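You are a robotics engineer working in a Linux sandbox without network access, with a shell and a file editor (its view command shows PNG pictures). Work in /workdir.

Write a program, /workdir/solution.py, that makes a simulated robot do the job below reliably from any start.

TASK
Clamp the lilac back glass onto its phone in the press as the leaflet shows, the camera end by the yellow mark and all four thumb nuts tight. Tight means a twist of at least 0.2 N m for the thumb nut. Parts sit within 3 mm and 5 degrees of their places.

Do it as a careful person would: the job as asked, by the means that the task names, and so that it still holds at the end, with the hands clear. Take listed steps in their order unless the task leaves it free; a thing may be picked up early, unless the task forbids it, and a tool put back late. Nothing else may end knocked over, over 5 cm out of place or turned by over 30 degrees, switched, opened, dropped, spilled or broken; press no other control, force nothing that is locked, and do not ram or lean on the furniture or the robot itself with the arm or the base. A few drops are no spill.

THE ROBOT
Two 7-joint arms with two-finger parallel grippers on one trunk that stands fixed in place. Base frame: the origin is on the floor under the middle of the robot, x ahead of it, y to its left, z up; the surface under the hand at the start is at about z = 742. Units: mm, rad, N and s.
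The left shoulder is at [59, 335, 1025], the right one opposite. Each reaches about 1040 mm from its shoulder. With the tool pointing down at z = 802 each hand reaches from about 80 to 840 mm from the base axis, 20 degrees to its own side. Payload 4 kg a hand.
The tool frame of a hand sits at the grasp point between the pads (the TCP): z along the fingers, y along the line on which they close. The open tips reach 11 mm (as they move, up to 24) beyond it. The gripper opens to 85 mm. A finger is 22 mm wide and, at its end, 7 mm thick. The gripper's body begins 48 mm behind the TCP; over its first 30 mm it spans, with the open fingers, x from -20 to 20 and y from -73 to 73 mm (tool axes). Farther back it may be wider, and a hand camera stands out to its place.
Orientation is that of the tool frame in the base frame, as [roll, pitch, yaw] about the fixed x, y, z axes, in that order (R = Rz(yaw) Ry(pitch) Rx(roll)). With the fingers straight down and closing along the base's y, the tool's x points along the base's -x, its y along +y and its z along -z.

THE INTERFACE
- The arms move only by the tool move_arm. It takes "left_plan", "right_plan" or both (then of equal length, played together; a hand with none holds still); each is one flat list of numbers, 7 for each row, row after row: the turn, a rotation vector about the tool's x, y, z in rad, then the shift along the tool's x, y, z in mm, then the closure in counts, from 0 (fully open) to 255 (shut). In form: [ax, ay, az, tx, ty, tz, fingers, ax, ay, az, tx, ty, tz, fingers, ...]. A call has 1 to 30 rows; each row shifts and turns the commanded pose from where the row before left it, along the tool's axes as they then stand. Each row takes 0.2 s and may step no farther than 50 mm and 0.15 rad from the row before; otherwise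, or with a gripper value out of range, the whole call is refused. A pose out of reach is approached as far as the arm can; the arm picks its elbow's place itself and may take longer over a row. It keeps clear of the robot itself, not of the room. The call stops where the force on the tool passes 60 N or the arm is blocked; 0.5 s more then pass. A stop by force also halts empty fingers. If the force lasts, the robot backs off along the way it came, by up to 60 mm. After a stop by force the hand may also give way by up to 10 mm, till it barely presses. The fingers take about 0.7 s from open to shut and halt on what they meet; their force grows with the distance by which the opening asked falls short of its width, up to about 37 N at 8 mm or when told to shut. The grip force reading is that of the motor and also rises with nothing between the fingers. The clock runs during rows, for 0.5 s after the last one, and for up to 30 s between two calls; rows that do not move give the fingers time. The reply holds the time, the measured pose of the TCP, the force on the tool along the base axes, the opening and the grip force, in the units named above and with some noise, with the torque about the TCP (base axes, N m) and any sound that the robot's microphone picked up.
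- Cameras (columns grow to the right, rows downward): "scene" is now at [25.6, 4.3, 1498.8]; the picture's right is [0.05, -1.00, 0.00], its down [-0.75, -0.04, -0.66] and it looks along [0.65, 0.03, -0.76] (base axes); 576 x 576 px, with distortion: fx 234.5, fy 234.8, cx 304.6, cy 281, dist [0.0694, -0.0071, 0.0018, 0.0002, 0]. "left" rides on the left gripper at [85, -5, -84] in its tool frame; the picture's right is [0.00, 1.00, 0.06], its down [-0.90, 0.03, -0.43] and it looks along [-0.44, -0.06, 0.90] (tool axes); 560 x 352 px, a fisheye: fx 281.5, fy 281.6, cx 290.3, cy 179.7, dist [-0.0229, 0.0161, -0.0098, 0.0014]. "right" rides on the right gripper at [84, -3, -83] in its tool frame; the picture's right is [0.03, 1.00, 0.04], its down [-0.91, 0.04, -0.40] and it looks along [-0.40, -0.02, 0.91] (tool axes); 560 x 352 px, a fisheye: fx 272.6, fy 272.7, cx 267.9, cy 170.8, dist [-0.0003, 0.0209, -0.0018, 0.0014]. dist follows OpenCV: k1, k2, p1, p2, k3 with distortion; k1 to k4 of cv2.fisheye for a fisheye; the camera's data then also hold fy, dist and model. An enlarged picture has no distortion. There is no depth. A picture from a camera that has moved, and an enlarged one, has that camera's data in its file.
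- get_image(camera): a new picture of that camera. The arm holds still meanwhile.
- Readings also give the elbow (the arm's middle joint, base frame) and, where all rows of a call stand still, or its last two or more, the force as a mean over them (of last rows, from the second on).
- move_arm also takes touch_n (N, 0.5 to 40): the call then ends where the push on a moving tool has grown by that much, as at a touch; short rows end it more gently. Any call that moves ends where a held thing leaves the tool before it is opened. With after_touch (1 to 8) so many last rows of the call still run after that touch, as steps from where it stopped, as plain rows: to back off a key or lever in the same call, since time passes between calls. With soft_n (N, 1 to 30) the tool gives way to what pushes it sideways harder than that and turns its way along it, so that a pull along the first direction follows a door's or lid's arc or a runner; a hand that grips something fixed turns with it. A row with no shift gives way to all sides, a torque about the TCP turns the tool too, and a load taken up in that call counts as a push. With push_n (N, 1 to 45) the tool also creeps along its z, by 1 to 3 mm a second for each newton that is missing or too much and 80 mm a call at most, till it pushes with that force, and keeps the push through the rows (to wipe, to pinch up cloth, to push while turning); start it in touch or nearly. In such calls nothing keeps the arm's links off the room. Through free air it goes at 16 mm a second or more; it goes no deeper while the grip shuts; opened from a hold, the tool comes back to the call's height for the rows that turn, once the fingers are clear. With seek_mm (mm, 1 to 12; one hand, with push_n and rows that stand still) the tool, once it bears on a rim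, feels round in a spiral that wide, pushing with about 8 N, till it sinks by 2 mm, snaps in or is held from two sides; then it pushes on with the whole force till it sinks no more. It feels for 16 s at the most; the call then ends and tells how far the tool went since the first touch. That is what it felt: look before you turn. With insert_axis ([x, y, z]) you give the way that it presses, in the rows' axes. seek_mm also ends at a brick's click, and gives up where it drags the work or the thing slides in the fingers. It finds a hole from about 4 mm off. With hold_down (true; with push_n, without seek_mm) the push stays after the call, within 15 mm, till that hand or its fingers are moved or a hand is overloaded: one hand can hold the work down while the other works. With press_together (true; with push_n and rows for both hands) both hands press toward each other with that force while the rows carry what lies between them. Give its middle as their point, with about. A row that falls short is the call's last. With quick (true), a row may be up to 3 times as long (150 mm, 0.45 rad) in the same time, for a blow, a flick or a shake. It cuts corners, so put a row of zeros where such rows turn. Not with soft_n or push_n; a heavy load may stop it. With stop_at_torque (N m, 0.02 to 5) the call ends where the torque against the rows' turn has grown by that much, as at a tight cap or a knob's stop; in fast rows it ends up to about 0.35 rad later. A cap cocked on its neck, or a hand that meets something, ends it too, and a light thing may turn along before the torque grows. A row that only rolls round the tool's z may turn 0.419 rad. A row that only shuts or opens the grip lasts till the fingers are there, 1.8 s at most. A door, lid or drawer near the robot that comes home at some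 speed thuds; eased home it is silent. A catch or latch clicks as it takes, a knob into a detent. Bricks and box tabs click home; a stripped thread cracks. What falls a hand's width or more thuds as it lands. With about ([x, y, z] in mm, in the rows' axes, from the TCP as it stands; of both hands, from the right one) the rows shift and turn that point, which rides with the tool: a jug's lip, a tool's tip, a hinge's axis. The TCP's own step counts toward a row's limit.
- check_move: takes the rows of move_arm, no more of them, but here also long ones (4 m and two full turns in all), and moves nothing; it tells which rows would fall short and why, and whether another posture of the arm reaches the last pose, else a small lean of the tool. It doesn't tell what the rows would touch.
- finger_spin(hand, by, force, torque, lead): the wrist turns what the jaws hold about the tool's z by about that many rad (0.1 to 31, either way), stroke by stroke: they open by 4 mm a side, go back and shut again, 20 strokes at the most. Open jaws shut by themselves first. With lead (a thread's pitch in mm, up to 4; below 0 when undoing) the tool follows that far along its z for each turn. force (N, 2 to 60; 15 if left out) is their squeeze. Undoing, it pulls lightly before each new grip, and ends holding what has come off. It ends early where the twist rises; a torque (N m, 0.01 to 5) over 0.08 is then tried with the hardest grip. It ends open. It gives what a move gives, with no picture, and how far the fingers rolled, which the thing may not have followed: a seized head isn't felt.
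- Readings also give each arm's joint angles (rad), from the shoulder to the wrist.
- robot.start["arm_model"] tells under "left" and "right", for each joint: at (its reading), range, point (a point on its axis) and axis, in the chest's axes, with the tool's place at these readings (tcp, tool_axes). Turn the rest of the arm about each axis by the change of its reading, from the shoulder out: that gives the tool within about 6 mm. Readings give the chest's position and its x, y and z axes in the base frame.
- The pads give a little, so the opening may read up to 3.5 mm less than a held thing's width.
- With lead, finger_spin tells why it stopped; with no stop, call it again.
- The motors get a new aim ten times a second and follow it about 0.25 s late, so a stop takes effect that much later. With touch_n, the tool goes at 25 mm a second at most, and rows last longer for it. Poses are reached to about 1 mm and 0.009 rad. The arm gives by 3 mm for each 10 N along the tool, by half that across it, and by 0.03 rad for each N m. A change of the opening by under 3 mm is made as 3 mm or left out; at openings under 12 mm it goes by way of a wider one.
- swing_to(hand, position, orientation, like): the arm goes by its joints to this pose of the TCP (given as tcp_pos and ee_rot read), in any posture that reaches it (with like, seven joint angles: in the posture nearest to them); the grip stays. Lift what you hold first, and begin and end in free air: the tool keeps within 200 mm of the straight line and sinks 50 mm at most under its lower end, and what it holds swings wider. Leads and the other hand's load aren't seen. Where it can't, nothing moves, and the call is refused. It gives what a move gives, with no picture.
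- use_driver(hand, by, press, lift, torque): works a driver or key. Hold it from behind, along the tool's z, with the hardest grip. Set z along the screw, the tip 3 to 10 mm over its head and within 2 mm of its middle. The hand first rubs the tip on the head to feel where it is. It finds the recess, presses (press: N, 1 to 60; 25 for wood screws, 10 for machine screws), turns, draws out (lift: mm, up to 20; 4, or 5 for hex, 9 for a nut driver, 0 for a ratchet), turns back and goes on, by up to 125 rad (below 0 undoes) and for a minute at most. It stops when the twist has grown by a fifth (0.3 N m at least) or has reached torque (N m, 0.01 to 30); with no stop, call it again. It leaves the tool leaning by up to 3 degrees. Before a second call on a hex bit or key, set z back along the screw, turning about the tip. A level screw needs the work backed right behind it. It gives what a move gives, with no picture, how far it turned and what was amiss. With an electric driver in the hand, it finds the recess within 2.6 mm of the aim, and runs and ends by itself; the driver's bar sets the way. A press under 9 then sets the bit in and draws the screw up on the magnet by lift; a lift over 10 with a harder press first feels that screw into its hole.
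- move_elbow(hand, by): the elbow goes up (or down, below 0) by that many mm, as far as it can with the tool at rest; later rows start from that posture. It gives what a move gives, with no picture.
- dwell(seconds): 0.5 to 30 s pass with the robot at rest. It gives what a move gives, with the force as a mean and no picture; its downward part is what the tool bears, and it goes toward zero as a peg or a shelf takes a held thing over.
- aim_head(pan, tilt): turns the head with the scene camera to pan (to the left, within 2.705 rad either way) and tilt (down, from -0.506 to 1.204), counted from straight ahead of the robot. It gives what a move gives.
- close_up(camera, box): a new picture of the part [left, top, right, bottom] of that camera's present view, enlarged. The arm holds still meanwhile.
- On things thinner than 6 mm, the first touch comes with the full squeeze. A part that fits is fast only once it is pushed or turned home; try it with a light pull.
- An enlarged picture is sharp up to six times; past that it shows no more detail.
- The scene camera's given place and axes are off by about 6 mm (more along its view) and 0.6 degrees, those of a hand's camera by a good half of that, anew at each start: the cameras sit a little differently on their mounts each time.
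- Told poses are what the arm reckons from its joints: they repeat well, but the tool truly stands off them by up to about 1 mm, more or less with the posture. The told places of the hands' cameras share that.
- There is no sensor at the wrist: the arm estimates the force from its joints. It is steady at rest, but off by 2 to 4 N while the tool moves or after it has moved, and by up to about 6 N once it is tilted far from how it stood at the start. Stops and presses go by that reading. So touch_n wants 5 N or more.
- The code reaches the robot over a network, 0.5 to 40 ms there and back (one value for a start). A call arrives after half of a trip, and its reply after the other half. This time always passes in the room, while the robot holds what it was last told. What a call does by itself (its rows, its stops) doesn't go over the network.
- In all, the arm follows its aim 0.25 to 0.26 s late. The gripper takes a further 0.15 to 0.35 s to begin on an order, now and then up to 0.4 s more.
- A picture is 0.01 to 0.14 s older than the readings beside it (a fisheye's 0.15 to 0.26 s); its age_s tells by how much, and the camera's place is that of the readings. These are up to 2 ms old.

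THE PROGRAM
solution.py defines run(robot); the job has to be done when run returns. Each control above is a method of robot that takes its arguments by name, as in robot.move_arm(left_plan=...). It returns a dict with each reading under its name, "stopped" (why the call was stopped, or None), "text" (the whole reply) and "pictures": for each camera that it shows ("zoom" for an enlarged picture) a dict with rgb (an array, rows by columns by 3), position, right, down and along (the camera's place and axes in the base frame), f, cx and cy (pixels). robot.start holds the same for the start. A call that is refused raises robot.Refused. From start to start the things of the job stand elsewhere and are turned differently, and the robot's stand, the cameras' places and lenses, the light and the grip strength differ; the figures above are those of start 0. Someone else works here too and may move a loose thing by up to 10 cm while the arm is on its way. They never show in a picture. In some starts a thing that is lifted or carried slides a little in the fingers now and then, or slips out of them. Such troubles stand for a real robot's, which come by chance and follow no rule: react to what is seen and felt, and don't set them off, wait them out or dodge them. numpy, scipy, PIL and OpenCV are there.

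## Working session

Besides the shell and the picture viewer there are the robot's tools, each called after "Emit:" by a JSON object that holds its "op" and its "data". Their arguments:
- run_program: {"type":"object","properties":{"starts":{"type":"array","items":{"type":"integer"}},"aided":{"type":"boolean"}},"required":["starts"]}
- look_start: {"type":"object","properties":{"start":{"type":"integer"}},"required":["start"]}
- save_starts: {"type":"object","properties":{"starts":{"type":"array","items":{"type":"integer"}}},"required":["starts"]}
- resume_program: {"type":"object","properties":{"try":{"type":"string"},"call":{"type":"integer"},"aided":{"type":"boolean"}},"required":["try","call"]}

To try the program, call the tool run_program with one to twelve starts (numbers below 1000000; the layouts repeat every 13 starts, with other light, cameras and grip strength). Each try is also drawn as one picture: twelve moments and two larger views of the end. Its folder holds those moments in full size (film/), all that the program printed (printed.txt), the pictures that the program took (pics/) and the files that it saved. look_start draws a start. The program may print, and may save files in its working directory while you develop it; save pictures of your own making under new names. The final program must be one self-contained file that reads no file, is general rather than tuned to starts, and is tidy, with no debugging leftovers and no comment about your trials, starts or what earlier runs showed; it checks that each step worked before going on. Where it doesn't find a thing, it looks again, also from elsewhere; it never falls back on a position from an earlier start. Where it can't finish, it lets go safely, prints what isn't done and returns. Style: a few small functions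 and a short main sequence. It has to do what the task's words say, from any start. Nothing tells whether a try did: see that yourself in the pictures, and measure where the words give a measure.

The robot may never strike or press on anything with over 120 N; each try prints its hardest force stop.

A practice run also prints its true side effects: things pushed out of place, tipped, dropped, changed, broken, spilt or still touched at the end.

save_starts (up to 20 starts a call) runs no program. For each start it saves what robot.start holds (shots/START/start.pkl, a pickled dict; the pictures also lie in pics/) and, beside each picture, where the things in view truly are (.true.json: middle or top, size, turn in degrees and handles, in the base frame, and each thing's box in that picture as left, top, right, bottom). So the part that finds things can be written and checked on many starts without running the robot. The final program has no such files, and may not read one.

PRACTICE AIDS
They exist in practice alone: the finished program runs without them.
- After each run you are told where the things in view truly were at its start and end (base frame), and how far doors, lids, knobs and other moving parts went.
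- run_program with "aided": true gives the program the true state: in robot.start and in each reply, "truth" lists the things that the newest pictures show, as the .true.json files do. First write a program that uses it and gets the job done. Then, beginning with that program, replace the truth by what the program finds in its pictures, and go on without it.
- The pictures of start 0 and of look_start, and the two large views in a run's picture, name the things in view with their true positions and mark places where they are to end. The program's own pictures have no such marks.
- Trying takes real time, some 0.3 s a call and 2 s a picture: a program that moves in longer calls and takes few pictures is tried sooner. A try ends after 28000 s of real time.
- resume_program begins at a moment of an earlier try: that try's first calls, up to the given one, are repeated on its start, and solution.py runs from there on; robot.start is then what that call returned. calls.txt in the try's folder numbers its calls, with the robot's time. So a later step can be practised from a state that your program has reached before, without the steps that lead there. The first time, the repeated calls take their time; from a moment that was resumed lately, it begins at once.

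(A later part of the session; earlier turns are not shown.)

```bash
cd /workdir/dev && cat p4_hand.py p5_job.py
```

```text
# ---------------------------------------------------------------- a hand

SHOULDER, ARM_SPAN, WRIST_TO_TCP = np.array([59.0, 335.0, 1025.0]), 731, 309.5
FINGER_WIDTH, FULL_OPENING = 22, 85.3
SHORT = "out of reach"


def tip_depth(opening):
    """How far the fingertips, which swing on links, reach beyond the TCP."""
    return np.sqrt(57.5 ** 2 - (opening / 2 - 5.5) ** 2) - 33


def tips_at(place, yaw, opening, tilt=0.0):
    """The tool pose that has the lowest edge of the fingertips at the height of place."""
    corner = FINGER_WIDTH / 2 * abs(np.sin(np.radians(tilt)))
    return shift(z=corner) @ tool_pose(place, yaw, tilt) @ shift(z=-tip_depth(opening))


def follow(paths, **options):
    """Runs one or both hands through their poses, a row each. Gives why it was stopped, or None."""
    for first in range(0, max(map(len, paths.values())), 30):
        plans = {}
        for hand, poses in paths.items():
            batch = [hand.aim] + poses[first:first + 30]
            steps, hand.aim = [inv(a) @ b for a, b in zip(batch, batch[1:])], batch[-1]
            plans[f"{hand.side}_plan"] = [float(x) for step in steps
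                                          for x in (*np.radians(rotvec(step)), *step[:3, 3], hand.closure)]
        reply = hand.robot.move_arm(**plans, **options)
        stopped = reply["stopped"] or (SHORT if SHORT in reply["text"] else None)
        for hand in paths:
            hand.read(reply)
            if stopped or "push_n" in options:
                hand.aim = hand.pose
        if stopped and "left the tool" in stopped:
            raise Retry("it slipped out of the fingers")
        if stopped:
            return stopped
    return None


class Hand:
    """One arm with its gripper and camera. pose is where the tool is, aim where it is told to be, and
    load the thing that it holds, in the tool's frame."""

    def __init__(self, robot, side):
        self.robot, self.side = robot, side
        self.sign = 1 if side == "left" else -1
        self.shoulder = SHOULDER * [1, self.sign, 1]
        self.read(robot.start)
        self.aim, self.closure, self.load, self.table = self.pose, 0, None, None
        lens = robot.start["pictures"][side]
        self.lens = lens["f"], np.array([lens["cx"], lens["cy"]]), np.array(lens["rgb"].shape[1::-1])
        self.mount, self.correction = inv(self.pose) @ camera_pose(lens), np.eye(4)

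    def read(self, reply):
        self.pose = shift(*reply[f"{self.side}_tcp_pos"])
        self.pose[:3, :3] = Rotation.from_euler("xyz", reply[f"{self.side}_ee_rot"]).as_matrix()
        self.opening, self.force = reply[f"{self.side}_grip_width"], norm(reply[f"{self.side}_force"])
        self.wrist = -self.sign * np.degrees(reply[f"{self.side}_joint angles"][6])
        return reply

    def outward(self, place):
        return bearing(place[:2] - self.shoulder[:2])

    def roll(self, pose):
        """About how far the wrist is rolled from the middle of its range at this pose, in degrees."""
        return wrap(yaw_of(pose) - self.outward(pose[:, 3]))

    def reaches(self, pose):
        return norm(apply(pose, [0, 0, -WRIST_TO_TCP]) - self.shoulder) < ARM_SPAN and abs(self.roll(pose)) < 160

    def path(self, goals, step):
        """Poses along straight lines through the goals, turning the way round that the wrist allows."""
        poses, roll = [self.aim], self.wrist + wrap(self.roll(self.aim) - self.wrist)
        for goal in goals:
            start = poses[-1]
            spin = wrap(yaw_of(goal) - yaw_of(start))
            roll += spin + self.outward(start[:, 3]) - self.outward(goal[:, 3])
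            if abs(roll) > 180 and abs(spin) > 10:
                spin, roll = spin + wrap(roll) - roll, wrap(roll)
            slant = inv(upright(start[:, 3], yaw_of(start))) @ start
            swing = rotvec(inv(upright(goal[:, 3], yaw_of(goal)) @ slant) @ goal)
            way = goal[:3, 3] - start[:3, 3]
            count = int(np.ceil(max(norm(way) / step, (abs(spin) + norm(swing)) / 8.4) - 1e-6))
            poses += [upright(start[:3, 3] + way * s, yaw_of(start) + spin * s) @ slant @ turn(*swing * s)
                      for s in np.arange(1, count + 1) / max(count, 1)]
        return poses[1:] or [goals[-1]]

    def move(self, *goals, step=45.0, rest=0, **options):
        return follow({self: self.path(goals, step) + [goals[-1]] * rest}, **options)

    def go(self, *goals, step=45.0):
        """Moves through free air, and makes up for what the arm ends off the last goal."""
        for _ in range(3):
            if self.move(*goals, step=step, rest=2) not in (None, SHORT) or self.force > 10:
                raise Retry(f"the {self.side} hand met something on its way")
            goals, self.aim = goals[-1:], goals[-1]
            off = np.r_[self.pose[:3, 3] - self.aim[:3, 3], rotvec(self.pose @ inv(self.aim))]
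            drift = off - np.clip(off, *np.outer([-1, 1], [0.5] * 3 + [0.3] * 3))
            drift += np.clip(drift, -0.25, 0.25)
            self.aim = shift(*self.aim[:3, 3]) @ nudge(drift) @ shift(*-self.aim[:3, 3]) @ self.aim
            if np.abs(drift).max() < 0.5:
                return
        if np.abs(drift).max() > 3:
            self.aim = self.pose
            raise Retry(f"the {self.side} arm falls short")

    def travel(self, goal, floor, step=45.0):
        """Goes up, across and down, with the TCP no lower than floor on the way across."""
        over = [shift(z=max(0.0, floor - pose[2, 3])) @ pose for pose in (self.aim, goal)]
        self.go(*over, goal, step=step)

    def open(self, opening):
        closure = int(np.clip(round((FULL_OPENING - opening) * 3), 0, 255))
        if closure != self.closure:
            self.closure = closure
            follow({self: [self.aim]})

    def holds(self, kind):
        return abs(self.opening + 1 - GRIPS[kind][0]) < 3.5 and self.opening > FULL_OPENING - self.closure / 3 + 3

    def spin(self, by, **how):
        """Turns the nut between the fingers down its thread, and lets go of it."""
        reply = self.read(self.robot.finger_spin(hand=self.side, by=by, lead=1, **how))
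        self.aim, self.closure = self.pose, round((FULL_OPENING - self.opening) * 3)
        return reply

    def park(self):
        home = tool_pose((480, 400 * self.sign, 990), -15 * self.sign)
        if norm(self.aim[:3, 3] - home[:3, 3]) > 20:
            self.move(shift(z=max(0.0, 900 - self.aim[2, 3])) @ self.aim, home)

    def boxes(self):
        """The gripper as boxes: the fingers, their links and the palm."""
        half, tip = self.opening / 2, tip_depth(self.opening)
        blocks = [((0, side * (half + out), tip - back), size) for side in (1, -1)
                  for out, back, size in ((6, 19, (12, 7, 20)), (12, 62, (17, 19, 26)))]
        return [(self.pose @ shift(*at), np.array(size)) for at, size in blocks + [((0, 0, -70), (20, 73, 24))]]

    def look(self, place, radius, boxes=()):
        """An enlarged picture of the ball of this radius about place."""
        f, centre, size = self.lens
        ray = apply(inv(self.pose @ self.mount @ self.correction), place[:3])
        middle = centre + f * np.arctan2(norm(ray[:2]), ray[2]) * ray[:2] / (norm(ray[:2]) + 1e-9)
        half = np.clip(f * np.arctan2(radius, norm(ray)), size[0] / 12, size / 2)
        middle = np.clip(middle, half, size - half)
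        reply = self.robot.close_up(camera=self.side, box=[int(x) for x in (*(middle - half), *(middle + half))])
        return View(reply["pictures"]["zoom"], self.correction, self.boxes() + list(boxes))

    def viewpoint(self, place, distance, yaw=None):
        """A tool pose from which the camera sees place clear of the fingers, leaning no more than it must."""
        yaw = self.outward(place) if yaw is None else yaw
        for tilt in range(0, 65, 5):
            pose = tool_pose(place, yaw, tilt) @ shift(*-apply(self.mount @ turn(x=10), [0, 0, distance]))
            if self.reaches(shift(15) @ pose):
                break
        return pose


# ---------------------------------------------------------------- the job

TABLE_GUESS = 742
WORK_SPOT = (495, 0)     # both arms reach the whole press here with the fingers straight down
LOOKOUTS = [(740, 290), (740, 60), (740, -170), (500, -170), (500, 200), (740, -330)]
BENCH = np.array([[330, -420], [930, 480]])
HOVER = 70


@dataclass
class Job:
    hands: list
    busy: Hand = None                               # the hand at work
    press: np.ndarray = None                        # where the press base is
    home: np.ndarray = None                         # where it stood at first
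    mishap: np.ndarray = None                       # where the last attempt at this step failed
    loose: list = field(default_factory=list)       # things on the bench
    fitted: list = field(default_factory=list)      # things in the press, in its frame
    vacated: list = field(default_factory=list)     # poses from which large things were taken

    def floor(self):
        """The height above which the way is free."""
        return (TABLE_GUESS + 10 if self.press is None else self.press[2, 3]) + 115

    def mat(self):
        return self.press[2, 3] + MAT

    def face(self):
        """What shows of the press from above."""
        return next((thing for thing in self.fitted if thing.kind is PLATE), Thing(PRESS, np.eye(4)))

    def stack(self):
        return [body(thing.kind, self.press @ thing.pose, 0.5) for thing in self.fitted]

    def note(self, seen):
        self.loose = [thing for thing in self.loose
                      if thing.kind is not seen.kind or apart(thing.pose, seen.pose) > 0.8 * seen.kind.size[1]] + [seen]

    def use(self, hand):
        for other in self.hands:
            if other is not hand:
                other.park()
        if hand.table:
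            self.press[2, 3] = hand.table
        self.busy = hand
        return hand

    def nearest_hand(self, place):
        return min(self.hands, key=lambda hand: norm(hand.shoulder[:2] - place[:2]))


def look_at(job, hand, place, distance, radius, yaw=None):
    job.use(hand).travel(hand.viewpoint(place, distance, yaw), job.floor())
    hand.open(FULL_OPENING)
    return hand.look(place, radius)


def find_press(job, first):
    face = job.face()
    for x, y in [first] + LOOKOUTS:
        hand = job.nearest_hand(np.array([x, y]))
        place = np.array([x, y, (hand.table or TABLE_GUESS) + face.pose[2, 3]])
        depth, rises = (1, [0]) if hand.table else (14, [0, -14, 14])
        found = detect(face.kind, look_at(job, hand, place, 380, 240), place, 230, depth, rises)
        if found:
            pose = found[0] @ inv(face.pose)
            flipped = face.kind is PLATE and pose[:3, 0] @ job.press[:3, 0] < 0
            job.press = upright((*pose[:2, 3], hand.table or pose[2, 3]), yaw_of(pose) + 180 * flipped)
            return
    raise GiveUp("the press is nowhere to be seen")


def touch_bed(job, hand):
    """Feels for the bed of the empty press with the fingertips and gives the height of the press."""
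    pose = tips_at(apply(job.press, [0, 0, BED]), -90 * hand.sign, 20)
    hand.open(20)
    hand.travel(shift(z=25) @ pose, job.floor())
    for _ in range(6):
        hand.move(shift(z=-25) @ pose, step=4, touch_n=6)
        touched = hand.pose[2, 3]
        hand.move(shift(z=-1.5) @ hand.aim)
        if touched - hand.pose[2, 3] < 0.6:
            height = job.press[2, 3] + hand.pose[2, 3] - pose[2, 3]
            hand.move(shift(z=80) @ pose)
            return height
    raise GiveUp("the bed of the press can't be felt")


def calibrate(job, hand):
    """Corrects the pose of the hand's camera, so that the press is seen at one place from all sides,
    and at the height at which the fingers feel it."""
    sights = []
    for yaw in (0, 90, -90, -170):
        view = look_at(job, hand, apply(job.press, [0, 0, BED]), 220, 125, yaw * hand.sign)
        for pose in detect(PRESS, view, job.press[:3, 3], 30, 12)[:1]:
            pose = refine(PRESS, pose, view, (3, 3, 3, 1, 1, 1), (1.5, 1, 0.7, 0.7))[0]
            sights.append((view.pose @ inv(hand.correction), inv(view.pose) @ pose))
            job.press = upright(pose[:, 3], yaw_of(pose))
    if len(sights) < 3:
        raise Retry("the press base isn't where it was")
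    job.press[2, 3] = touch_bed(job, hand)

    def errors(x):
        press = job.press @ upright((x[6], x[7], 0), x[8])
        offs = [inv(press) @ told @ nudge(x) @ seen for told, seen in sights]
        return np.concatenate([np.r_[off[:3, 3] / 0.4, rotvec(off) / 0.12] for off in offs]
                              + [x[:6] / [3, 3, 8, 0.3, 0.3, 0.3]])

    best = least_squares(errors, np.zeros(9))
    if np.abs(best.fun).max() > 8:
        raise Retry("the views of the press base disagree")
    hand.correction, hand.table = nudge(best.x), job.press[2, 3]
    job.press = job.press @ upright((*best.x[6:8], 0), best.x[8])


def draw_press(job):
    """Takes the empty press by its two nearest studs and slides it to the work spot."""
    centre, yaw = job.press[:3, 3], wrap(yaw_of(job.press) + 90, 180)
    holds = {hand: tips_at((-STUDS[0][1], STUDS[0][0] * hand.sign, BED + 21), 90 * hand.sign, 6, -8)
             for hand in job.hands}
    for hand in sorted(job.hands, key=lambda hand: apart(hand.aim, job.press)):
        start = upright(centre, yaw) @ holds[hand]
        hand.travel(shift(z=50) @ start, job.floor())
        hand.open(26)
        if hand.move(start, step=5, touch_n=9):
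            hand.move(shift(z=4) @ hand.aim)
    for hand in job.hands:
        hand.open(0)
    way = np.r_[WORK_SPOT - centre[:2], 0]
    shares = np.linspace(0, 1, 3 + int(norm(way) / 8))[1:]
    follow({hand: [upright(centre + way * [s, s * s, 0], yaw * (1 - s * s)) @ hold for s in shares]
            for hand, hold in holds.items()})
    for hand in job.hands:
        hand.open(26)
    follow({hand: [shift(z=z) @ hand.aim for z in (30, 60, 90)] for hand in job.hands})


def set_up(job):
    """Finds the press, draws it within easy reach of both arms and calibrates their cameras on it."""
    find_press(job, (700, 20) if job.press is None else job.press[:2, 3])
    job.home = job.press if job.home is None else job.home
    if norm(job.press[:2, 3] - WORK_SPOT) > 25:
        draw_press(job)
        find_press(job, WORK_SPOT)
    if norm(job.press[:2, 3] - WORK_SPOT) > 25:
        raise Retry("the press didn't follow the hands")
    for hand in sorted(job.hands, key=lambda hand: apart(hand.aim, job.press)):
        if not hand.table:
            calibrate(job, hand)


def survey(job, *lookouts):
    """Notes the loose things that lie round each lookout, and forgets those that have gone from there."""
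    for x, y in lookouts:
        place = np.array([x, y, job.mat()])
        view = look_at(job, job.nearest_hand(place), place, 400, 215)
        view.boxes += [body(PRESS, job.press, 1)] + job.stack()
        job.loose = [thing for thing in job.loose if not in_sight(thing.kind, thing.pose, view)]
        for kind in dict(STEPS[len(job.fitted):]):
            depth, rises = (3, [0, RACK_HEIGHT]) if kind in FLAT else (1, [0])
            for pose in detect(kind, view, place, 300, depth, rises):
                if in_sight(kind, pose, view) and (np.clip(pose[:2, 3], *BENCH) == pose[:2, 3]).all():
                    job.note(Thing(kind, pose))


def hunt(job, kind, place):
    """Looks round place for parts of this kind that have come to lie on other things or askew."""
    place = np.array([*place[:2], job.mat()])
    view = look_at(job, job.nearest_hand(place), place, 290, 140)
    for pose in detect(kind, view, place, 110, 8, (0, 15, 30, 45, 60), 10):
        known = [thing.pose for thing in job.loose if thing.kind is kind]
        known += [job.press @ thing.pose for thing in job.fitted if thing.kind is kind]
        if all(norm(pose[:3, 3] - other[:3, 3]) > 9 for other in known) or (kind.size[0] > 100 and lean(pose) > 3):
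            job.note(Thing(kind, pose, stray=True))
```

```bash
cd /workdir/dev && cat p6_pick.py p7_put.py p8_main.py e8.py
```

```text
# ---------------------------------------------------------------- picking up

def room(job, points, without=None):
    """The level distance of each of these points from the nearest thing that stands higher than it."""
    boxes = [body(thing.kind, thing.pose) for thing in job.loose if thing is not without]
    boxes += [body(PRESS, job.press)] + job.stack()
    boxes += [body(GLASS, pose) for pose in job.vacated if on_rack(job, pose) and not without]
    posts = [(*at, STUD_TOP, 3) for at in STUDS] + [(*at, 32, 3) for at in SIDE_PINS + END_PINS]
    posts += [(0, 0, job.face().pose[2, 3] + KNOB_TOP, KNOB_WIDTH / 2)] * (job.face().kind is PLATE)
    boxes += [(job.press @ shift(x, y), np.array([radius, radius, top])) for x, y, top, radius in posts]
    gaps = np.array([np.abs(apply(inv(pose), points)) - half for pose, half in boxes])
    above = np.array([points[:, 2] > pose[2, 3] + half[2] for pose, half in boxes])
    return (norm(np.maximum(gaps[..., :2], 0), axis=2) + 1000 * above).min(axis=0)


def on_rack(job, pose):
    return pose[2, 3] > job.mat() + RACK_HEIGHT / 2


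def best_grasp(job, thing, seat, tilt=0):
    """The cost, hand and tool pose of the best grasp that also reaches the seat, or None."""
    width, tips = GRIPS[thing.kind]
    offsets = (90, 270) if thing.kind is PLATE else (0, 180) if thing.kind.period else range(0, 360, 15)
    fingers = [(x, y * (width / 2 + out), 0) for x in (-11, 0, 11) for y in (1, -1) for out in (5, 14)]
    options = []
    for hand in job.hands:
        for offset in offsets:
            grasp = thing.pose @ tips_at((0, 0, tips), offset, width, tilt)
            if hand.reaches(grasp) and hand.reaches(grasp @ shift(z=-HOVER)):
                grip = inv(grasp) @ thing.pose
                end = easiest(hand, Thing(thing.kind, grip), job.press @ seat) @ inv(grip)
                crowded = max(0.0, 14 - room(job, apply(grasp, fingers), thing).min())
                rolls = hand.roll(grasp), hand.roll(end)
                if hand.reaches(shift(z=HOVER) @ end):
                    options.append((np.abs(rolls).max() + 0.2 * np.ptp(rolls) + 15 * crowded, hand, grasp))
    return min(options, key=lambda option: option[0], default=None)


def easiest(hand, load, pose):
    """Of the poses in which the held part looks the same as in this one, the easiest on the wrist."""
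    poses = [pose @ turn(z=angle) for angle in range(0, 360, load.kind.period or 15)]
    return min(poses, key=lambda pose: abs(hand.roll(pose @ inv(load.pose))))


def rake(job, thing):
    """Hooks both fingertips behind the far edge of a flat part and draws it toward a vacated place."""
    hand, yaw = job.nearest_hand(thing.pose[:, 3]), wrap(yaw_of(thing.pose) + 90, 180)
    free = [pose for pose in [job.home] + job.vacated if on_rack(job, pose) == on_rack(job, thing.pose)]
    way = min([pose[:2, 3] for pose in free], key=lambda place: place[0], default=hand.shoulder[:2]) - thing.pose[:2, 3]
    way *= next((d for d in range(20, 200, 5) if norm(thing.pose[:2, 3] + d * way / norm(way) - hand.shoulder[:2])
                 < ARM_SPAN - 35), 200) / norm(way)
    opening, tips = (22, -4) if thing.kind is GLASS else (44, 0.8)
    behind = apply(upright(thing.pose[:, 3], yaw), [thing.kind.size[1] / 2 + 17, 0, tips])
    for tilt in range(0, 55, 3):
        start = tips_at(behind, yaw, opening, tilt)
        if hand.reaches(shift(4) @ start) and hand.reaches(shift(4) @ start @ shift(z=-HOVER)):
            break
    job.use(hand).travel(start @ shift(z=-HOVER), job.floor())
    hand.open(opening)
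    start = shift(*(confirm(job, hand, thing) - thing.pose)[:3, 3]) @ start
    hand.go(start @ shift(z=-15))
    if not hand.move(start, step=3, touch_n=8):
        hand.move(shift(*way) @ start, step=5, touch_n=15)
    hand.move(hand.aim @ shift(4), hand.aim @ shift(4, 0, -HOVER))
    survey(job, thing.pose[:2, 3] + way)


def confirm(job, hand, thing):
    """The pose of a loose thing, as seen again from close by."""
    view = hand.look(thing.pose[:, 3], thing.kind.size[0] / 2 + 30)
    depth = 6 if thing.stray else 3 if thing.kind.size[0] > 100 else 0.3
    found = detect(thing.kind, view, thing.pose[:3, 3], 25, depth, slant=10 * thing.stray)
    if not found:
        job.loose.remove(thing)
        raise Retry("it is no longer where it was")
    return found[0]


def take(job, thing, hand, grasp):
    """Looks at the thing from just above the grasp, takes it and lifts it."""
    kind, width = thing.kind, GRIPS[thing.kind][0]
    job.use(hand).travel(grasp @ shift(z=-HOVER), job.floor())
    hand.open(width + (14 if kind.size[0] > 100 else 9))
    pose = confirm(job, hand, thing)
    spin = yaw_of(thing.pose) - yaw_of(pose)
    grasp = pose @ turn(z=spin - wrap(spin, 180) * bool(kind.period)) @ inv(thing.pose) @ grasp
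    job.loose.remove(thing)
    hand.go(grasp @ shift(z=-(30 if kind is PLATE else 20)))
    if hand.move(grasp, step=5, touch_n=9) and hand.pose[2, 3] > grasp[2, 3] + 3:
        raise Retry("the fingers met something beside it")
    grip = inv(hand.pose) @ pose
    hand.open(width - 9)
    if not hand.holds(kind):
        raise Retry("it isn't between the fingers")
    hand.load = Thing(kind, shift(y=-grip[1, 3]) @ grip)
    job.vacated += [pose] * (kind in FLAT)
    hand.move(shift(z=4) @ hand.aim, shift(z=4) @ hand.aim @ shift(z=-26), step=13)


def set_down(job, hand):
    """Puts what the hand holds on a free place of the mat within easy reach."""
    kind, grip = hand.load.kind, hand.load.pose
    spots = np.array([apply(job.home, (x, y, 0)) for x in range(-90, 91, 15) for y in range(-30, 31, 15)])
    beyond = np.maximum(0, norm(spots[:, :2] - hand.shoulder[:2], axis=1) - (ARM_SPAN - 35))
    outline = kind.edges[:, :3] @ job.home[:3, :3].T
    gaps = np.array([min(25, room(job, spot + outline).min()) for spot in spots])
    rest = easiest(hand, hand.load, upright((*spots[np.argmax(gaps - beyond), :2], job.mat()), yaw_of(job.home)))
    hand.travel(shift(z=12) @ rest @ inv(grip), hand.aim[2, 3], step=25)
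    hand.move(shift(z=-3) @ rest @ inv(grip), step=3, touch_n=9)
    hand.open(GRIPS[kind][0] + 12)
    hand.load = None
    hand.move(hand.aim @ shift(z=-HOVER))
    job.loose.append(Thing(kind, rest))


def pick(job, kind, seat):
    """Picks up a part of this kind with the fingers straight down, first bringing it nearer if it lies
    beyond that reach. Gives the hand that holds it."""
    for _ in range(4):
        for lookout in LOOKOUTS:
            if not any(thing.kind is kind for thing in job.loose):
                survey(job, lookout)
        things = [thing for thing in job.loose if thing.kind is kind]
        if not things:
            raise GiveUp(f"no {kind.name} is to be seen")
        for tilt in range(0, 1 if kind in FLAT else 50, 4):
            options = [(*option, thing) for thing in things if (option := best_grasp(job, thing, seat, tilt))]
            if options:
                _, hand, grasp, thing = min(options, key=lambda option: option[0])
                take(job, thing, hand, grasp)
                if not tilt:
                    return hand
                set_down(job, hand)
                break
        else:
            rake(job, things[0])
    raise Retry("it stays out of reach")


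# ---------------------------------------------------------------- putting in

WIDE = (5, 3.5, 2.5, 1.5, 1, 0.7, 0.7)
FIRST_TURNS, TWIST = 2, 0.35


def measure_grip(hand):
    """Sees how the held part sits in the fingers."""
    kind, pose = hand.load.kind, hand.pose @ hand.load.pose
    view = hand.look(apply(pose, [0, 0, kind.size[2] / 2]), 0.6 * kind.size[0] + 14)
    spread = (4, 4, 2, 2, 2, 2 * bool(kind.period))
    pose, score = max(refine(kind, pose, view, spread), refine(kind, pose, view, spread, WIDE), key=lambda fit: fit[1])
    if score < 0.6 or not hand.holds(kind):
        raise Retry("it has slid in the fingers")
    hand.load.pose = inv(hand.pose) @ pose
    if lean(hand.load.pose) > 4:
        raise Retry("it has tipped in the fingers")


def measure_press(job, hand, seat):
    """Corrects the pose of the press by its outline, and then by the studs that matter for this seat."""
    face = job.face()
    boxes = [body(hand.load.kind, hand.pose @ hand.load.pose, 1)] + job.stack() * (face.kind is PRESS)
    view = hand.look(apply(hand.pose, [35, 0, 70]), 110, boxes)
    pose, score = refine(face.kind, job.press @ face.pose, view, (3, 3, 0, 0, 0, 1), WIDE[1:])
    if score < 0.4:
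        raise Retry("the press isn't where it was")
    job.press = pose @ inv(face.pose)
    tops = apply(job.press, [(*stud, STUD_TOP) for stud in STUDS])
    if hand.load.kind.size[0] > 100:
        tops = tops[np.argsort(norm(tops - view.eye, axis=1))[:2]]
    else:
        tops = tops[[np.argmin(norm(tops - apply(hand.pose, [35, 0, 0]), axis=1))]]
    seen = np.array([find_stud(hand.look(top, 20), top) for top in tops])
    spin = wrap(bearing(seen[0] - seen[-1]) - bearing(tops[0] - tops[-1])) * (hand.load.kind is PLATE)
    job.press = upright(seen.mean(axis=0), spin) @ shift(*-tops.mean(axis=0)) @ job.press


def way_in(load, seat):
    """Poses of a part, from its seat, on its way in. A flat part dips one end between the stops first."""
    entry = (END_PIN_TOP if load.kind is STOP else BED + STOP.size[2] if load.kind in FLAT else STUD_TOP) - seat[2, 3]
    if load.kind not in FLAT:
        return [shift(z=entry + 3), shift(z=-1)]
    dip, end = min(3.0, entry - 0.5), np.sign(load.pose[0, 0]) * load.kind.size[0] / 2
    slant = shift(end) @ turn(y=np.degrees((dip + 2.5) / (2 * end))) @ shift(-end)
    back, forth = shift(-2 * np.sign(end)), shift(0.5 * np.sign(end), 0, entry - dip)
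    poses = [shift(z=entry + 3) @ back @ slant, shift(z=entry - dip) @ back @ slant, forth @ slant]
    return poses if load.kind is GLASS else poses + [forth, shift(z=-0.7)]


def put(job, hand, seat):
    """Carries the held part to the press, lines it up with its seat by sight, lowers it and lets go."""
    load = hand.load
    seat = inv(job.press) @ easiest(hand, load, job.press @ seat)
    way, above = way_in(load, seat), shift(z=STUD_TOP + 9 - seat[2, 3])

    def tool(offset):
        return job.press @ seat @ offset @ inv(load.pose)

    hand.travel(tool(above) @ shift(-22), job.floor() - 20 * (job.face().kind is PRESS), step=30)
    measure_grip(hand)
    measure_press(job, hand, seat)
    hand.go(tool(above), tool(way[0]), step=20)
    measure_grip(hand)
    hand.go(tool(way[0]))
    hand.move(*map(tool, way[1:]), step=1.5, rest=1, touch_n=9 if load.kind in FLAT else 13)
    if load.kind is NUT or (load.kind not in FLAT and hand.pose[2, 3] > tool(way[-1])[2, 3] + 3.5):
        hand.move(hand.aim, rest=2, push_n=8, seek_mm=3)
        hand.move(shift(z=min(0.0, tool(way[-1])[2, 3] - hand.aim[2, 3])) @ hand.aim, step=1.5, rest=1, touch_n=9)
    measure_grip(hand)
    dbg("SEAT", load.kind.name, six(inv(job.press @ seat) @ hand.pose @ load.pose))
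    if hand.pose[2, 3] > tool(way[-1])[2, 3] + 3.5:
        raise Retry("it doesn't go down into its seat")
    hand.open(GRIPS[load.kind][0] + 8)
    hand.load = None


def seen_in_place(job, hand, kind, seat):
    """Looks at a seat from above. Gives the pose of the part that sits there, or None."""
    pose = job.press @ seat
    yaw = yaw_of(hand.aim) if apart(hand.aim, pose) < 10 else hand.outward(pose[:, 3])
    job.use(hand).travel(tool_pose(pose[:3, 3] + [0, 0, 85], yaw), job.floor(), step=25)
    view = hand.look(apply(pose, [0, 0, kind.size[2]]), 0.6 * kind.size[0] + 14)
    seen, score = refine(kind, pose, view, (3, 3, 1, 1, 1, 2 * bool(kind.period)), WIDE[2:])
    near = apart(seen, pose) < 3.5 and abs(seen[2, 3] - pose[2, 3]) < 3 and lean(seen) < 2.5
    return seen if near and score > 0.55 else None


def inspect(job, hand, kind, seat):
    seen = seen_in_place(job, hand, kind, seat)
    if seen is None:
        raise Retry("it doesn't sit in its place")
    return seen


def install(job, kind, seat):
    if job.mishap is not None and seen_in_place(job, job.busy, kind, seat) is not None:
        return job.fitted.append(Thing(kind, seat))
    if job.mishap is not None:
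        survey(job, job.mishap)
        hunt(job, kind, job.mishap)
    hand = pick(job, kind, seat)
    put(job, hand, seat)
    if kind is NUT:
        hand.go(tips_at(apply(job.press @ seat, [0, 0, GRIPS[NUT][1]]), yaw_of(hand.aim), GRIPS[NUT][0]))
        hand.spin(2 * np.pi * FIRST_TURNS)
        seat = seat @ shift(z=-FIRST_TURNS)
    inspect(job, hand, kind, seat)
    job.fitted.append(Thing(kind, seat))


def tighten(job, nut):
    """Runs a nut down till it holds against the twist asked."""
    place = apply(job.press @ nut.pose, [0, 0, GRIPS[NUT][1]])
    hand = job.use(job.nearest_hand(place))
    hand.travel(tool_pose(place + [0, 0, 82], hand.outward(place)), job.floor())
    hand.open(GRIPS[NUT][0] + 10)
    place[:2] = inspect(job, hand, NUT, nut.pose)[:2, 3]
    hand.go(tips_at(place, hand.outward(place), GRIPS[NUT][0]), step=15)
    for _ in range(4):
        reply = hand.spin(20, torque=TWIST)
        dbg({k: v for k, v in reply.items() if not k.startswith(('pictures', 'truth', 'text', 'left', 'right', 'chest', 'head'))})
        if "stopped" in reply["text"]:
            break
    nut.pose[2, 3] = NUT_HOME
    inspect(job, hand, NUT, nut.pose)


def carry_home(job):
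    """Lifts the closed press by its knob and stands it where it was at first."""
    width, tips = GRIPS[PLATE]
    knob = apply(job.face().pose, [0, 0, tips])
    home = upright((*job.home[:2, 3], job.mat()), yaw_of(job.home))
    hand = job.use(job.nearest_hand(home[:, 3]))
    grasp = tips_at(knob, hand.outward(job.press[:, 3]) - yaw_of(job.press), width)
    hand.travel(shift(z=45) @ job.press @ grasp, job.floor())
    hand.open(width + 14)
    job.press = inspect(job, hand, PLATE, job.face().pose) @ inv(job.face().pose)
    job.press = upright((*job.press[:2, 3], hand.table), yaw_of(job.press))
    hand.go(job.press @ grasp, step=15)
    hand.open(0)
    hand.move(shift(z=14) @ job.press @ grasp, step=4)
    hand.move(shift(z=12) @ home @ grasp, step=12)
    hand.move(home @ grasp, step=3)
    hand.open(width + 14)
    job.press = home
    inspect(job, hand, PLATE, job.face().pose)


# ---------------------------------------------------------------- the sequence

def free_hand(job):
    """Brings the busy hand up and leaves it empty."""
    hand = job.busy
    if not (hand.load and hand.holds(hand.load.kind)):
        hand.load = None
        hand.open(hand.opening + 12)
    hand.move(shift(z=max(0.0, job.floor() - hand.aim[2, 3])) @ hand.aim, step=15)
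    if hand.load:
        set_down(job, hand)


def attempt(job, name, step, *details):
    """Does a step. After a mishap it frees the hand, finds the press anew and tries again."""
    job.mishap = None
    for _ in range(5):
        try:
            if job.mishap is not None:
                free_hand(job)
                set_up(job)
            return step(job, *details)
        except (Retry, job.hands[0].robot.Refused) as mishap:
            print(f"{name}: {mishap}")
            job.mishap = job.busy.pose[:2, 3]
    raise GiveUp(f"{name} failed again and again")


QUICK=0
if QUICK: FIRST_TURNS=0.15
def dev(robot):
    job=Job([Hand(robot,s) for s in('left','right')])
    attempt(job,'set up',set_up)
    for h in job.hands: dbg('CAL',six(h.correction),h.table,six(job.press))
    attempt(job,'survey',survey,*LOOKOUTS[:3])
    for t in job.loose: dbg('LOOSE',t.kind.name,six(t.pose))
    checkpoint(job,'surveyed %d'%len(job.loose))
    for kind,seat in STEPS:
        attempt(job,kind.name,install,kind,seat);checkpoint(job,kind.name)
    if QUICK: return
    for nut in job.fitted[-4:]: attempt(job,'tighten',tighten,nut)
    attempt(job,'home',carry_home)
    for h in job.hands: h.park()
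```

```bash
cd /workdir/dev && cat harness.py ed.py lg.sh ev.sh rv.py; ls ../runs | tail -20
```

```text
# ======== DEV HARNESS
import pickle as _pk, time as _tm, sys as _sys, traceback as _tb
np.set_printoptions(suppress=True, linewidth=170, precision=1)
_D = dict(calls=0, pics=0, t=0, log=[], truth=None, out=None)
def six(p): return np.r_[p[:3, 3], Rotation.from_matrix(p[:3, :3]).as_euler('xyz', degrees=True)]
def dbg(*a):
    if _D['out'] is None: _D['out'] = open('dbg.txt', 'w')
    print(f"[{_D['calls']} {_D['t']:.0f}s]", *a, file=_D['out'], flush=True)
class Proxy:
    def __init__(s, r): s.r = r; s.start = r.start; s.Refused = r.Refused
    def __getattr__(s, n):
        if n.startswith('__'): raise AttributeError(n)
        def call(**k):
            r = getattr(s.r, n)(**k); _D['calls'] += 1; _D['t'] = r.get('t', _D['t']); _D['last'] = r
            if r.get('pictures'): _D['pics'] += 1
            if r.get('truth') and r.get('pictures'): _D['truth'] = r['truth']
            if n not in ('close_up', 'get_image'):
                side = k.get('hand') or ('left' if 'left_plan' in k else 'right')
                extra = [l for l in r['text'].split('\n') if not l.startswith(('left_', 'right_', 'chest', 't:', 'head', 'left joints', 'right joints'))]
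                dbg('  .', n[:4], side[0], np.array(r[side + '_tcp_pos']), np.degrees(r[side + '_ee_rot']), 'w', r[side + '_grip_width'], r[side + '_gripper_force'], 'F', r[side + '_force'], 'Tz', r[side + '_torque'][2], 'q', np.array(r[side + '_joint angles'])[[2, 4, 5, 6]], {a: b for a, b in k.items() if 'plan' not in a} or '', *extra)
            return r
        return call
_look, _refine = Hand.look, refine
def look(self, *a, **k):
    v = _look(self, *a, **k); v.n = _D['pics']; v.truth = _D['truth']; v.tool = self.pose; v.side = self.side; v.opening = self.opening
    _D['log'].append(('view', v.n, {a: b for a, b in v.__dict__.items() if a != 'rgb'})); return v
Hand.look = look
def refine(kind, guess, view, spread, *a, **k):
    p, q = _refine(kind, guess, view, spread, *a, **k); by = _sys._getframe(1).f_code.co_name
    _D['log'].append(('fit', view.n, dict(kind=kind.name, guess=guess, pose=p, q=q, spread=spread, by=by, boxes=list(view.boxes))))
    T = [t for t in view.truth or [] if all(w in t['name'] for w in kind.name.split())]
    T = min(T, key=lambda t: norm(np.array(t['centre'][:2]) - p[:2, 3])) if T else None
    dbg(f'fit#{view.n}', by, kind.name, six(p), f'q={q:.2f}', 'd', six(inv(guess) @ p), *(('true', T['centre'][:2], T['foot_top_z'][0], T['yaw'], T['tilt']) if T else ()))
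    return p, q
_find_stud = find_stud
def find_stud(view, top):
    p = _find_stud(view, top); dbg(f'stud#{view.n}', p, 'd', p - top); _D['log'].append(('stud', view.n, dict(top=top, seen=p))); return p
_print = print
def print(*a, **k):
    _print(*a, **k)
    if 'file' not in k: dbg('PRINT', *a)
def checkpoint(job, name):
    dbg('CHECKPOINT', name)
    class P(_pk.Pickler):
        def persistent_id(s, o):
            if isinstance(o, Proxy): return 'robot'
            if isinstance(o, Kind): return o.name
            if isinstance(o, type) and o.__name__ in ('Hand', 'Job', 'Thing'): return o.__name__
    with open(f"ck{_D['calls']}.pkl", 'wb') as f: P(f).dump(job)
def restore(robot, path):
    class U(_pk.Unpickler):
        def persistent_load(s, i):
            return robot if i == 'robot' else globals().get(i) or [k for k in globals().values() if isinstance(k, Kind) and k.name == i][0]
    return U(open(path, 'rb')).load()
_run = globals().get('run')
def run(robot):
    _D['t0'] = _tm.time()
    try: dev(Proxy(robot))
    except Exception: print(_tb.format_exc()[-400:]); dbg(_tb.format_exc())
    finally: _pk.dump(_D['log'], open('log.pkl', 'wb')); print('real', round(_tm.time() - _D['t0']))
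def tru(robot, name, near=None, cam='scene'):
    T = [t for t in robot.get_image(camera=cam)['truth'] if name in t['name']]
    t = min(T, key=lambda t: norm(np.array(t['centre'][:2]) - near[:2])) if near is not None else T[0]
    dbg('TRUE', t['name'], t['centre'], t['foot_top_z'], t['yaw'], t['tilt'], {k: v for k, v in t.items() if k not in ('name', 'centre', 'foot_top_z', 'yaw', 'tilt', 'size', 'box')})
    return upright((*t['centre'][:2], t['foot_top_z'][0]), t['yaw'])
def sub(f,a,b,n=1):
    s=open('/workdir/dev/'+f).read();assert s.count(a)>=1,(f,a);assert n==0 or s.count(a)==n,(f,a,s.count(a));open('/workdir/dev/'+f,'w').write(s.replace(a,b))
def between(f,a,b,new):
    s=open('/workdir/dev/'+f).read();i=s.index(a);j=s.index(b,i+1) if b else len(s);open('/workdir/dev/'+f,'w').write(s[:i]+new+s[j:])
#!/bin/bash
# lg.sh run from to
awk -F'[][ ]' -v a=${2:-0} -v b=${3:-99999} '$2>=a && $2<=b' /workdir/runs/$1/dbg.txt | grep -v "detect.*q=0.[0-5]" | sed -E 's/ q \[[^]]*\]//; s/ +/ /g; s/\[ /[/g; s/ \]/]/g; s/stopped in row ([0-9]+) \([a-z]+ hand\):/STOP\1/; s/the force on the tool changed by as much.*/touch/; s/, /,/g; s/ \. move / /; s/\{.touch_n.: ([0-9]+)\}/t\1/' | cut -c1-${4:-190}
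#!/bin/bash
# ev.sh run pattern k before [after]: log around the k-th line matching pattern
n=$(grep -E "$2" /workdir/runs/$1/dbg.txt | sed -n "${3}p" | sed -E 's/\[([0-9]+).*/\1/'); echo "--- $1 $2 #$3"; /workdir/dev/lg.sh $1 $((n-$4)) $((n+${5:-0})) 175 | awk '{k=$3 $4; if (k ~ /measure_grip/ && k==p) next; p=k; print}'
"""offline: load(run) -> views {n:View}, fits"""
import os
exec(open('/workdir/dev/vis.py').read())
KINDS={k.name:k for k in list(globals().values()) if isinstance(k,Kind)}
def load(run):
    d=f'/workdir/runs/{run}';log=pickle.load(open(d+'/log.pkl','rb'))
    files=sorted(glob.glob(d+'/pics/*_zoom.png'),key=lambda f:int(os.path.basename(f).split('_')[0]))
    V=[e for e in log if e[0]=='view'];views={}
    import json
    meta=[json.load(open(f[:-4]+'.json')) for f in files]
    files=files[len(files)-len(V):] if len(files)>=len(V) else files
    for f,(_,n,st) in zip(files,V):
        v=View.__new__(View);v.__dict__.update(st);v.rgb=cv2.imread(f)[...,::-1].astype(np.float32);v.file=f;views[n]=v
    return views,[dict(e[2],n=e[1]) for e in log if e[0]=='fit']
def show(run,ns,cols=3,scale=.8,crop=True):
    views,fits=load(run);ims=[]
    for n in ns:
        F=[f for f in fits if f['n']==n and (f['by']!='detect' or f['q']>.5)]
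        if F: views[n].boxes=F[0]['boxes']
        ims.append(draw(views[n],[(KINDS[f['kind']],f['pose']) for f in F],crop))
    mont(ims,'/workdir/view/m.png',cols,scale)
if __name__=='__main__': show(sys.argv[1],[int(a) for a in sys.argv[5:]],int(sys.argv[2]),float(sys.argv[3]),int(sys.argv[4]))
003_start0
004_start0
005_start0
006_start0
007_start0
007_start12
007_start2
008_start0
009_start0
010_start0
011_start0
012_start0
013_start0
014_start0
015_start0
016_start0
016_start1
017_start1
017_start3
017_start4
```

View /workdir/start0/pics/000_scene.png

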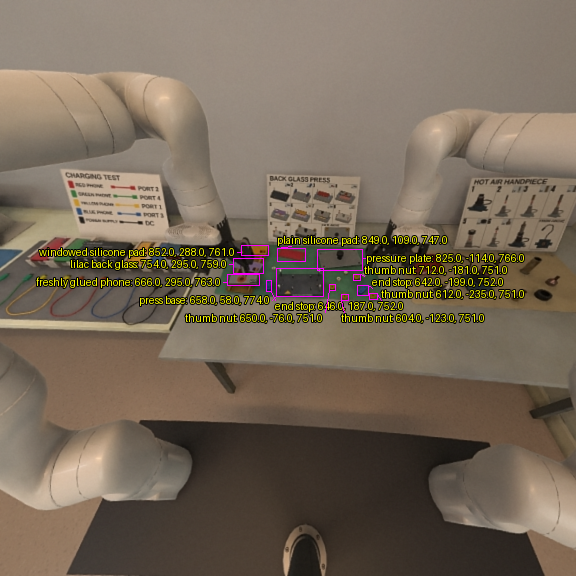

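```bash
cd /workdir/runs && ls 017_start1 | head -30; for s in 1 3 4; do echo == $s; grep -E "PRINT|CHECKPOINT|SEAT" 017_start$s/dbg.txt | cut -c1-150; done
```

```text
calls.txt
ck104.pkl
ck124.pkl
ck205.pkl
ck227.pkl
ck248.pkl
ck63.pkl
dbg.txt
film
film.png
log.pkl
pics
printed.txt
solution.py
== 1
[63 163s] CHECKPOINT surveyed 15
[70 190s] PRINT end stop: it isn't between the fingers
[100 246s] SEAT end stop [-0.6  0.2  0.3  0.5 -0.1  0.2]
[104 250s] CHECKPOINT end stop
[121 273s] SEAT end stop [ 0.1  0.4  0.2 -0.2  0.1 -0. ]
[124 276s] CHECKPOINT end stop
[168 368s] SEAT plain pad [-0.3 -0.9 13.4 -0.6  0.1 -0.1]
[168 368s] PRINT plain pad: it doesn't go down into its seat
[170 371s] PRINT plain pad: it slipped out of the fingers
[202 426s] SEAT plain pad [-2.6  0.3 -0.9 -0.2 -0.7  0.1]
[205 430s] CHECKPOINT plain pad
[224 454s] SEAT phone [-0.3  0.4 -0.5 -0.1  0.2  0.1]
[227 457s] CHECKPOINT phone
[245 482s] SEAT back glass [-0.  -0.3  2.4 -0.1 -2.1 -0.3]
[248 486s] CHECKPOINT back glass
[278 545s] PRINT windowed pad: it slipped out of the fingers
[298 578s] PRINT windowed pad: it slipped out of the fingers
[315 606s] PRINT windowed pad: the fingers met something beside it
[333 635s] PRINT windowed pad: the fingers met something beside it
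[351 664s] PRINT windowed pad: the fingers met something beside it
[351 664s] PRINT   File "solution.py", line 1078, in run
[351 664s] PRINT real 649
== 3
[62 165s] CHECKPOINT surveyed 15
[80 201s] SEAT end stop [-0.  -0.1 -0.3  0.   0.3 -0.3]
[84 205s] CHECKPOINT end stop
[102 225s] SEAT end stop [-0.3  0.  -0.4 -0.1  0.5  0.3]
[105 228s] CHECKPOINT end stop
[136 286s] SEAT plain pad [-0.7 -0.8 15.8 -0.3  0.2  0.2]
[136 286s] PRINT plain pad: it doesn't go down into its seat
[170 344s] SEAT plain pad [-1.4  0.7 -0.3 -0.2 -0.1 -0. ]
[175 350s] CHECKPOINT plain pad
[209 459s] SEAT phone [ 0.1  0.8  0.4  0.1 -0.   0. ]
[212 462s] CHECKPOINT phone
[218 470s] PRINT back glass: it isn't between the fingers
[235 506s] PRINT back glass: it isn't between the fingers
[252 541s] PRINT back glass: it isn't between the fingers
[273 582s] PRINT back glass: it isn't between the fingers
[292 621s] PRINT back glass: it isn't between the fingers
[292 621s] PRINT :
[292 621s] PRINT real 638
== 4
[64 168s] CHECKPOINT surveyed 15
[83 208s] SEAT end stop [ 0.2 -0.3  0.3 -0.1  0.2 -0. ]
[86 212s] CHECKPOINT end stop
[115 252s] SEAT end stop [ 0.4  0.3  0.4 -0.5  0.1 -0.1]
[118 255s] CHECKPOINT end stop
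[151 318s] SEAT plain pad [-0.5 -0.6 -0.3 -0.  -0.1  0. ]
[154 322s] CHECKPOINT plain pad
[172 343s] SEAT phone [ 0.  -0.3 -0.4 -0.1  0.1  0. ]
[175 346s] CHECKPOINT phone
[193 382s] PRINT back glass: it isn't between the fingers
[213 422s] PRINT back glass: it isn't between the fingers
[233 461s] PRINT back glass: it isn't between the fingers
[263 523s] PRINT back glass: it isn't between the fingers
[281 560s] PRINT back glass: it isn't between the fingers
[281 560s] PRINT :
[281 560s] PRINT real 539
```

```bash
cd /workdir/dev && ./lg.sh 017_start1 160 170 200; echo; ./lg.sh 017_start3 128 136 200; echo; ./lg.sh 017_start1 230 248 200
```

```text
[160 362s] fit#38 measure_grip plain pad [496.7 32.8 812.2 -0.3 -0.2 91.6] q=1.00 d [-0.1 -0.1 -0. 0. -0. -0.1] true [497.0,32.0] 813.0 -88.0 0
[160 362s] fit#38 measure_grip plain pad [496.7 32.8 812.2 -0.3 -0.2 91.6] q=1.00 d [-0.1 -0.1 -0. 0. -0. -0.1] true [497.0,32.0] 813.0 -88.0 0
[161 362s] fit#39 measure_press press base [496.6 11. 743.6 0. 0. 91.3] q=0.89 d [0.2 0. 0. 0. 0. -0.3] true [496.0,11.0] 744.0 -88.0 0
[162 362s] stud#40 [540.2 -68.2 803.9] d [-0.1 -0.1 0.]
[163 362s] stud#41 [456.2 -70. 803.9] d [-0.2 -0.1 0.]
[164 363s] l [496.7 11.5 801.6] [-179.7 2.4 -88.3] w 58.1 38.2 F [-0.2,0.6,1.4] Tz 0.03 
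[165 363s] fit#42 measure_grip plain pad [496.7 13. 781.3 -0.1 -2.1 91.7] q=0.97 d [0.7 0.2 -0.2 -0. 0.3 0.1] true [497.0,12.0] 780.0 -88.0 2
[165 363s] fit#42 measure_grip plain pad [496.7 13. 781.3 -0.1 -2.1 91.7] q=0.97 d [0.7 0.2 -0.2 -0. 0.3 0.1] true [497.0,12.0] 780.0 -88.0 2
[166 364s] l [497. 10.9 800.9] [-179.7 3. -88.8] w 58.1 38.7 F [0.1,0.4,1.5] Tz 0.04 
[167 368s] l [497.3 9.7 793.3] [-179.2 0.3 -88.7] w 58.1 38.1 F [-1.8,-1.4,1.7] Tz 0.03 t9 STOP13 touch
[168 368s] fit#43 measure_grip plain pad [497.3 10.6 773. -0.6 0.1 91.2] q=0.98 d [0.1 0.1 0. -0. 0. -0.] true [497.0,10.0] 773.0 -89.0 1
[168 368s] fit#43 measure_grip plain pad [497.3 10.6 773. -0.6 0.1 91.2] q=0.98 d [0.1 0.1 0. -0. 0. -0.] true [497.0,10.0] 773.0 -89.0 1
[168 368s] SEAT plain pad [-0.3 -0.9 13.4 -0.6 0.1 -0.1]
[168 368s] PRINT plain pad: it doesn't go down into its seat
[169 369s] l [497.9 9.5 859.2] [-179.6 0.2 -88.7] w 58.1 38.2 F [-1.3,0.6,1.0] Tz -0.08 
[170 371s] l [691.5 60.4 857.] [179.7 0.3 -92.5] w 48.8 0.1 F [-2.2,-2.6,2.5] Tz -0.11 STOP9 the held thing left the tool; the commanded pose is now the measured one
[170 371s] PRINT plain pad: it slipped out of the fingers

[128 280s] fit#31 measure_grip plain pad [494.9 28.4 812.8 -0.2 0. 91.8] q=1.00 d [-0.1 -0.2 0.1 -0.1 0. 0.1] true [494.0,28.0] 812.0 -88.0 0
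[128 280s] fit#31 measure_grip plain pad [494.9 28.4 812.8 -0.2 0. 91.8] q=1.00 d [-0.1 -0.2 0.1 -0.1 0. 0.1] true [494.0,28.0] 812.0 -88.0 0
[129 280s] fit#32 measure_press press base [496. 7. 743.7 0. 0. 91.5] q=0.89 d [0.4 -0.9 0. 0. 0. -0.1] true [495.0,7.0] 743.0 -88.0 0
[130 280s] stud#33 [540.1 -71.9 804.] d [0. -0.1 0.]
[131 280s] stud#34 [459.4 -72.3 804.] d [3.3 1.7 0.]
[132 282s] l [497.8 9.4 800.7] [180. 2.7 -88.5] w 58.1 42.0 F [-1.3,-0.7,-0.4] Tz 0.04 
[133 282s] fit#35 measure_grip plain pad [497.9 10.5 780.9 -0.3 -2.3 91.5] q=0.99 d [0.5 0.1 -0.2 -0. 0.3 -0.] true [497.0,9.0] 778.0 -88.0 3
[133 282s] fit#35 measure_grip plain pad [497.9 10.5 780.9 -0.3 -2.3 91.5] q=0.99 d [0.5 0.1 -0.2 -0. 0.3 -0.] true [497.0,9.0] 778.0 -88.0 3
[134 283s] l [498. 8.2 800.8] [179.5 3.1 -88.5] w 58.1 42.3 F [-0.8,-0.9,-0.2] Tz 0.01 
[135 286s] l [498.4 6.9 795.3] [-179.9 0.2 -88.2] w 58.1 42.3 F [0.1,-0.2,1.0] Tz 0.13 t9 STOP10 touch
[136 286s] fit#36 measure_grip plain pad [498.4 7.2 775.5 -0.3 0.2 91.7] q=0.99 d [0.1 0.1 -0.1 0.1 -0.1 -0.] true [498.0,6.0] 775.0 -88.0 0
[136 286s] fit#36 measure_grip plain pad [498.4 7.2 775.5 -0.3 0.2 91.7] q=0.99 d [0.1 0.1 -0.1 0.1 -0.1 -0.] true [498.0,6.0] 775.0 -88.0 0
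[136 286s] SEAT plain pad [-0.7 -0.8 15.8 -0.3 0.2 0.2]
[136 286s] PRINT plain pad: it doesn't go down into its seat

[230 464s] fit#64 detect back glass [764.7 326.8 759.9 0. 0. -82.2] q=0.98 d [-0. -0.8 -1. 0. 0. 0.7] true [765.0,327.0] 760.0 98.0 0
[231 466s] l [764.4 327.4 797.3] [-179.9 0. 98.2] w 72.5 0.0 F [-0.2,1.0,2.7] Tz -0.03 
[232 467s] l [764.1 326.6 776.2] [-179.8 0. 97.7] w 72.5 0.1 F [-1.3,-1.6,4.3] Tz -0.03 t9
[233 469s] l [764.2 327.4 777.4] [-179.8 0. 97.7] w 58.1 38.2 F [-1.7,-1.1,3.0] Tz -0.1 
[234 470s] l [765. 327.2 807.3] [-179.8 0. 97.7] w 58.1 38.0 F [-0.4,-1.6,1.7] Tz 0.01 
[235 476s] l [495.6 33.2 828.7] [-179.9 -0.1 -89.1] w 58.1 38.9 F [-0.6,-0.6,1.9] Tz 0.04 
[236 476s] fit#65 measure_grip back glass [495.6 33.7 811.2 0.2 0.2 91.] q=1.00 d [0.7 -0. -1.2 0.1 0.1 -0.1] true [496.0,34.0] 811.0 -89.0 0
[236 476s] fit#65 measure_grip back glass [495.6 33.7 811.2 0.2 0.2 91.] q=1.00 d [0.7 -0. -1.2 0.1 0.1 -0.1] true [496.0,34.0] 811.0 -89.0 0
[237 476s] fit#66 measure_press press base [496.4 10.7 743.6 0. 0. 91.3] q=0.88 d [-0. -0.1 0. 0. 0. 0.] true [496.0,11.0] 744.0 -88.0 0
[238 476s] stud#67 [540.2 -68.4 803.9] d [0. -0.1 0.]
[239 476s] stud#68 [456.1 -70.4 803.9] d [-0.1 -0.2 0.]
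[240 478s] l [495.4 12.3 798.3] [-179.5 2.3 -89.] w 58.1 37.8 F [-0.7,-2.4,2.1] Tz 0.09 
[241 479s] l [496.4 11.5 798.2] [-179.5 2.3 -89.] w 58.1 38.2 F [-2.1,-1.3,2.1] Tz -0.01 
[242 479s] fit#69 measure_grip back glass [496.6 12.6 780.8 -0.2 -2.2 91.] q=0.97 d [-0.1 -0. 0.1 -0. 0. -0.] true [497.0,13.0] 778.0 -89.0 2
[242 479s] fit#69 measure_grip back glass [496.6 12.6 780.8 -0.2 -2.2 91.] q=0.97 d [-0.1 -0. 0.1 -0. 0. -0.] true [497.0,13.0] 778.0 -89.0 2
[243 481s] l [496.4 11.5 798.3] [-179.5 2.3 -89.] w 58.1 38.5 F [-2.1,-1.1,2.3] Tz 0.0 
[244 482s] l [496.1 9.1 792.4] [-179.5 2.3 -89.] w 58.1 37.9 F [-2.2,-0.3,0.4] Tz 0.04 t9
[245 482s] fit#70 measure_grip back glass [496.6 10.6 775. -0.1 -2.1 91.1] q=0.98 d [0.3 -0.4 -0. 0.1 0.1 0.] true [496.0,11.0] 772.0 -89.0 2
[245 482s] fit#70 measure_grip back glass [496.6 10.6 775. -0.1 -2.1 91.1] q=0.98 d [0.3 -0.4 -0. 0.1 0.1 0.] true [496.0,11.0] 772.0 -89.0 2
[245 482s] SEAT back glass [-0. -0.3 2.4 -0.1 -2.1 -0.3]
[246 484s] l [496.1 9.1 792.4] [-179.5 2.3 -89.] w 65.9 0.0 F [-2.5,0.0,0.9] Tz 0.03 
[247 486s] l [496.2 10.1 857.4] [-179.8 0.1 -88.6] w 65.9 0.2 F [-1.6,-0.1,1.6] Tz -0.04 
[248 486s] fit#71 seen_in_place back glass [496.6 10.5 772.4 0.1 0. 90.8] q=0.95 d [-0.1 -0.3 -0.2 0.1 0. -0.5] true [497.0,11.0] 772.0 -89.0 0
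[248 486s] CHECKPOINT back glass
```

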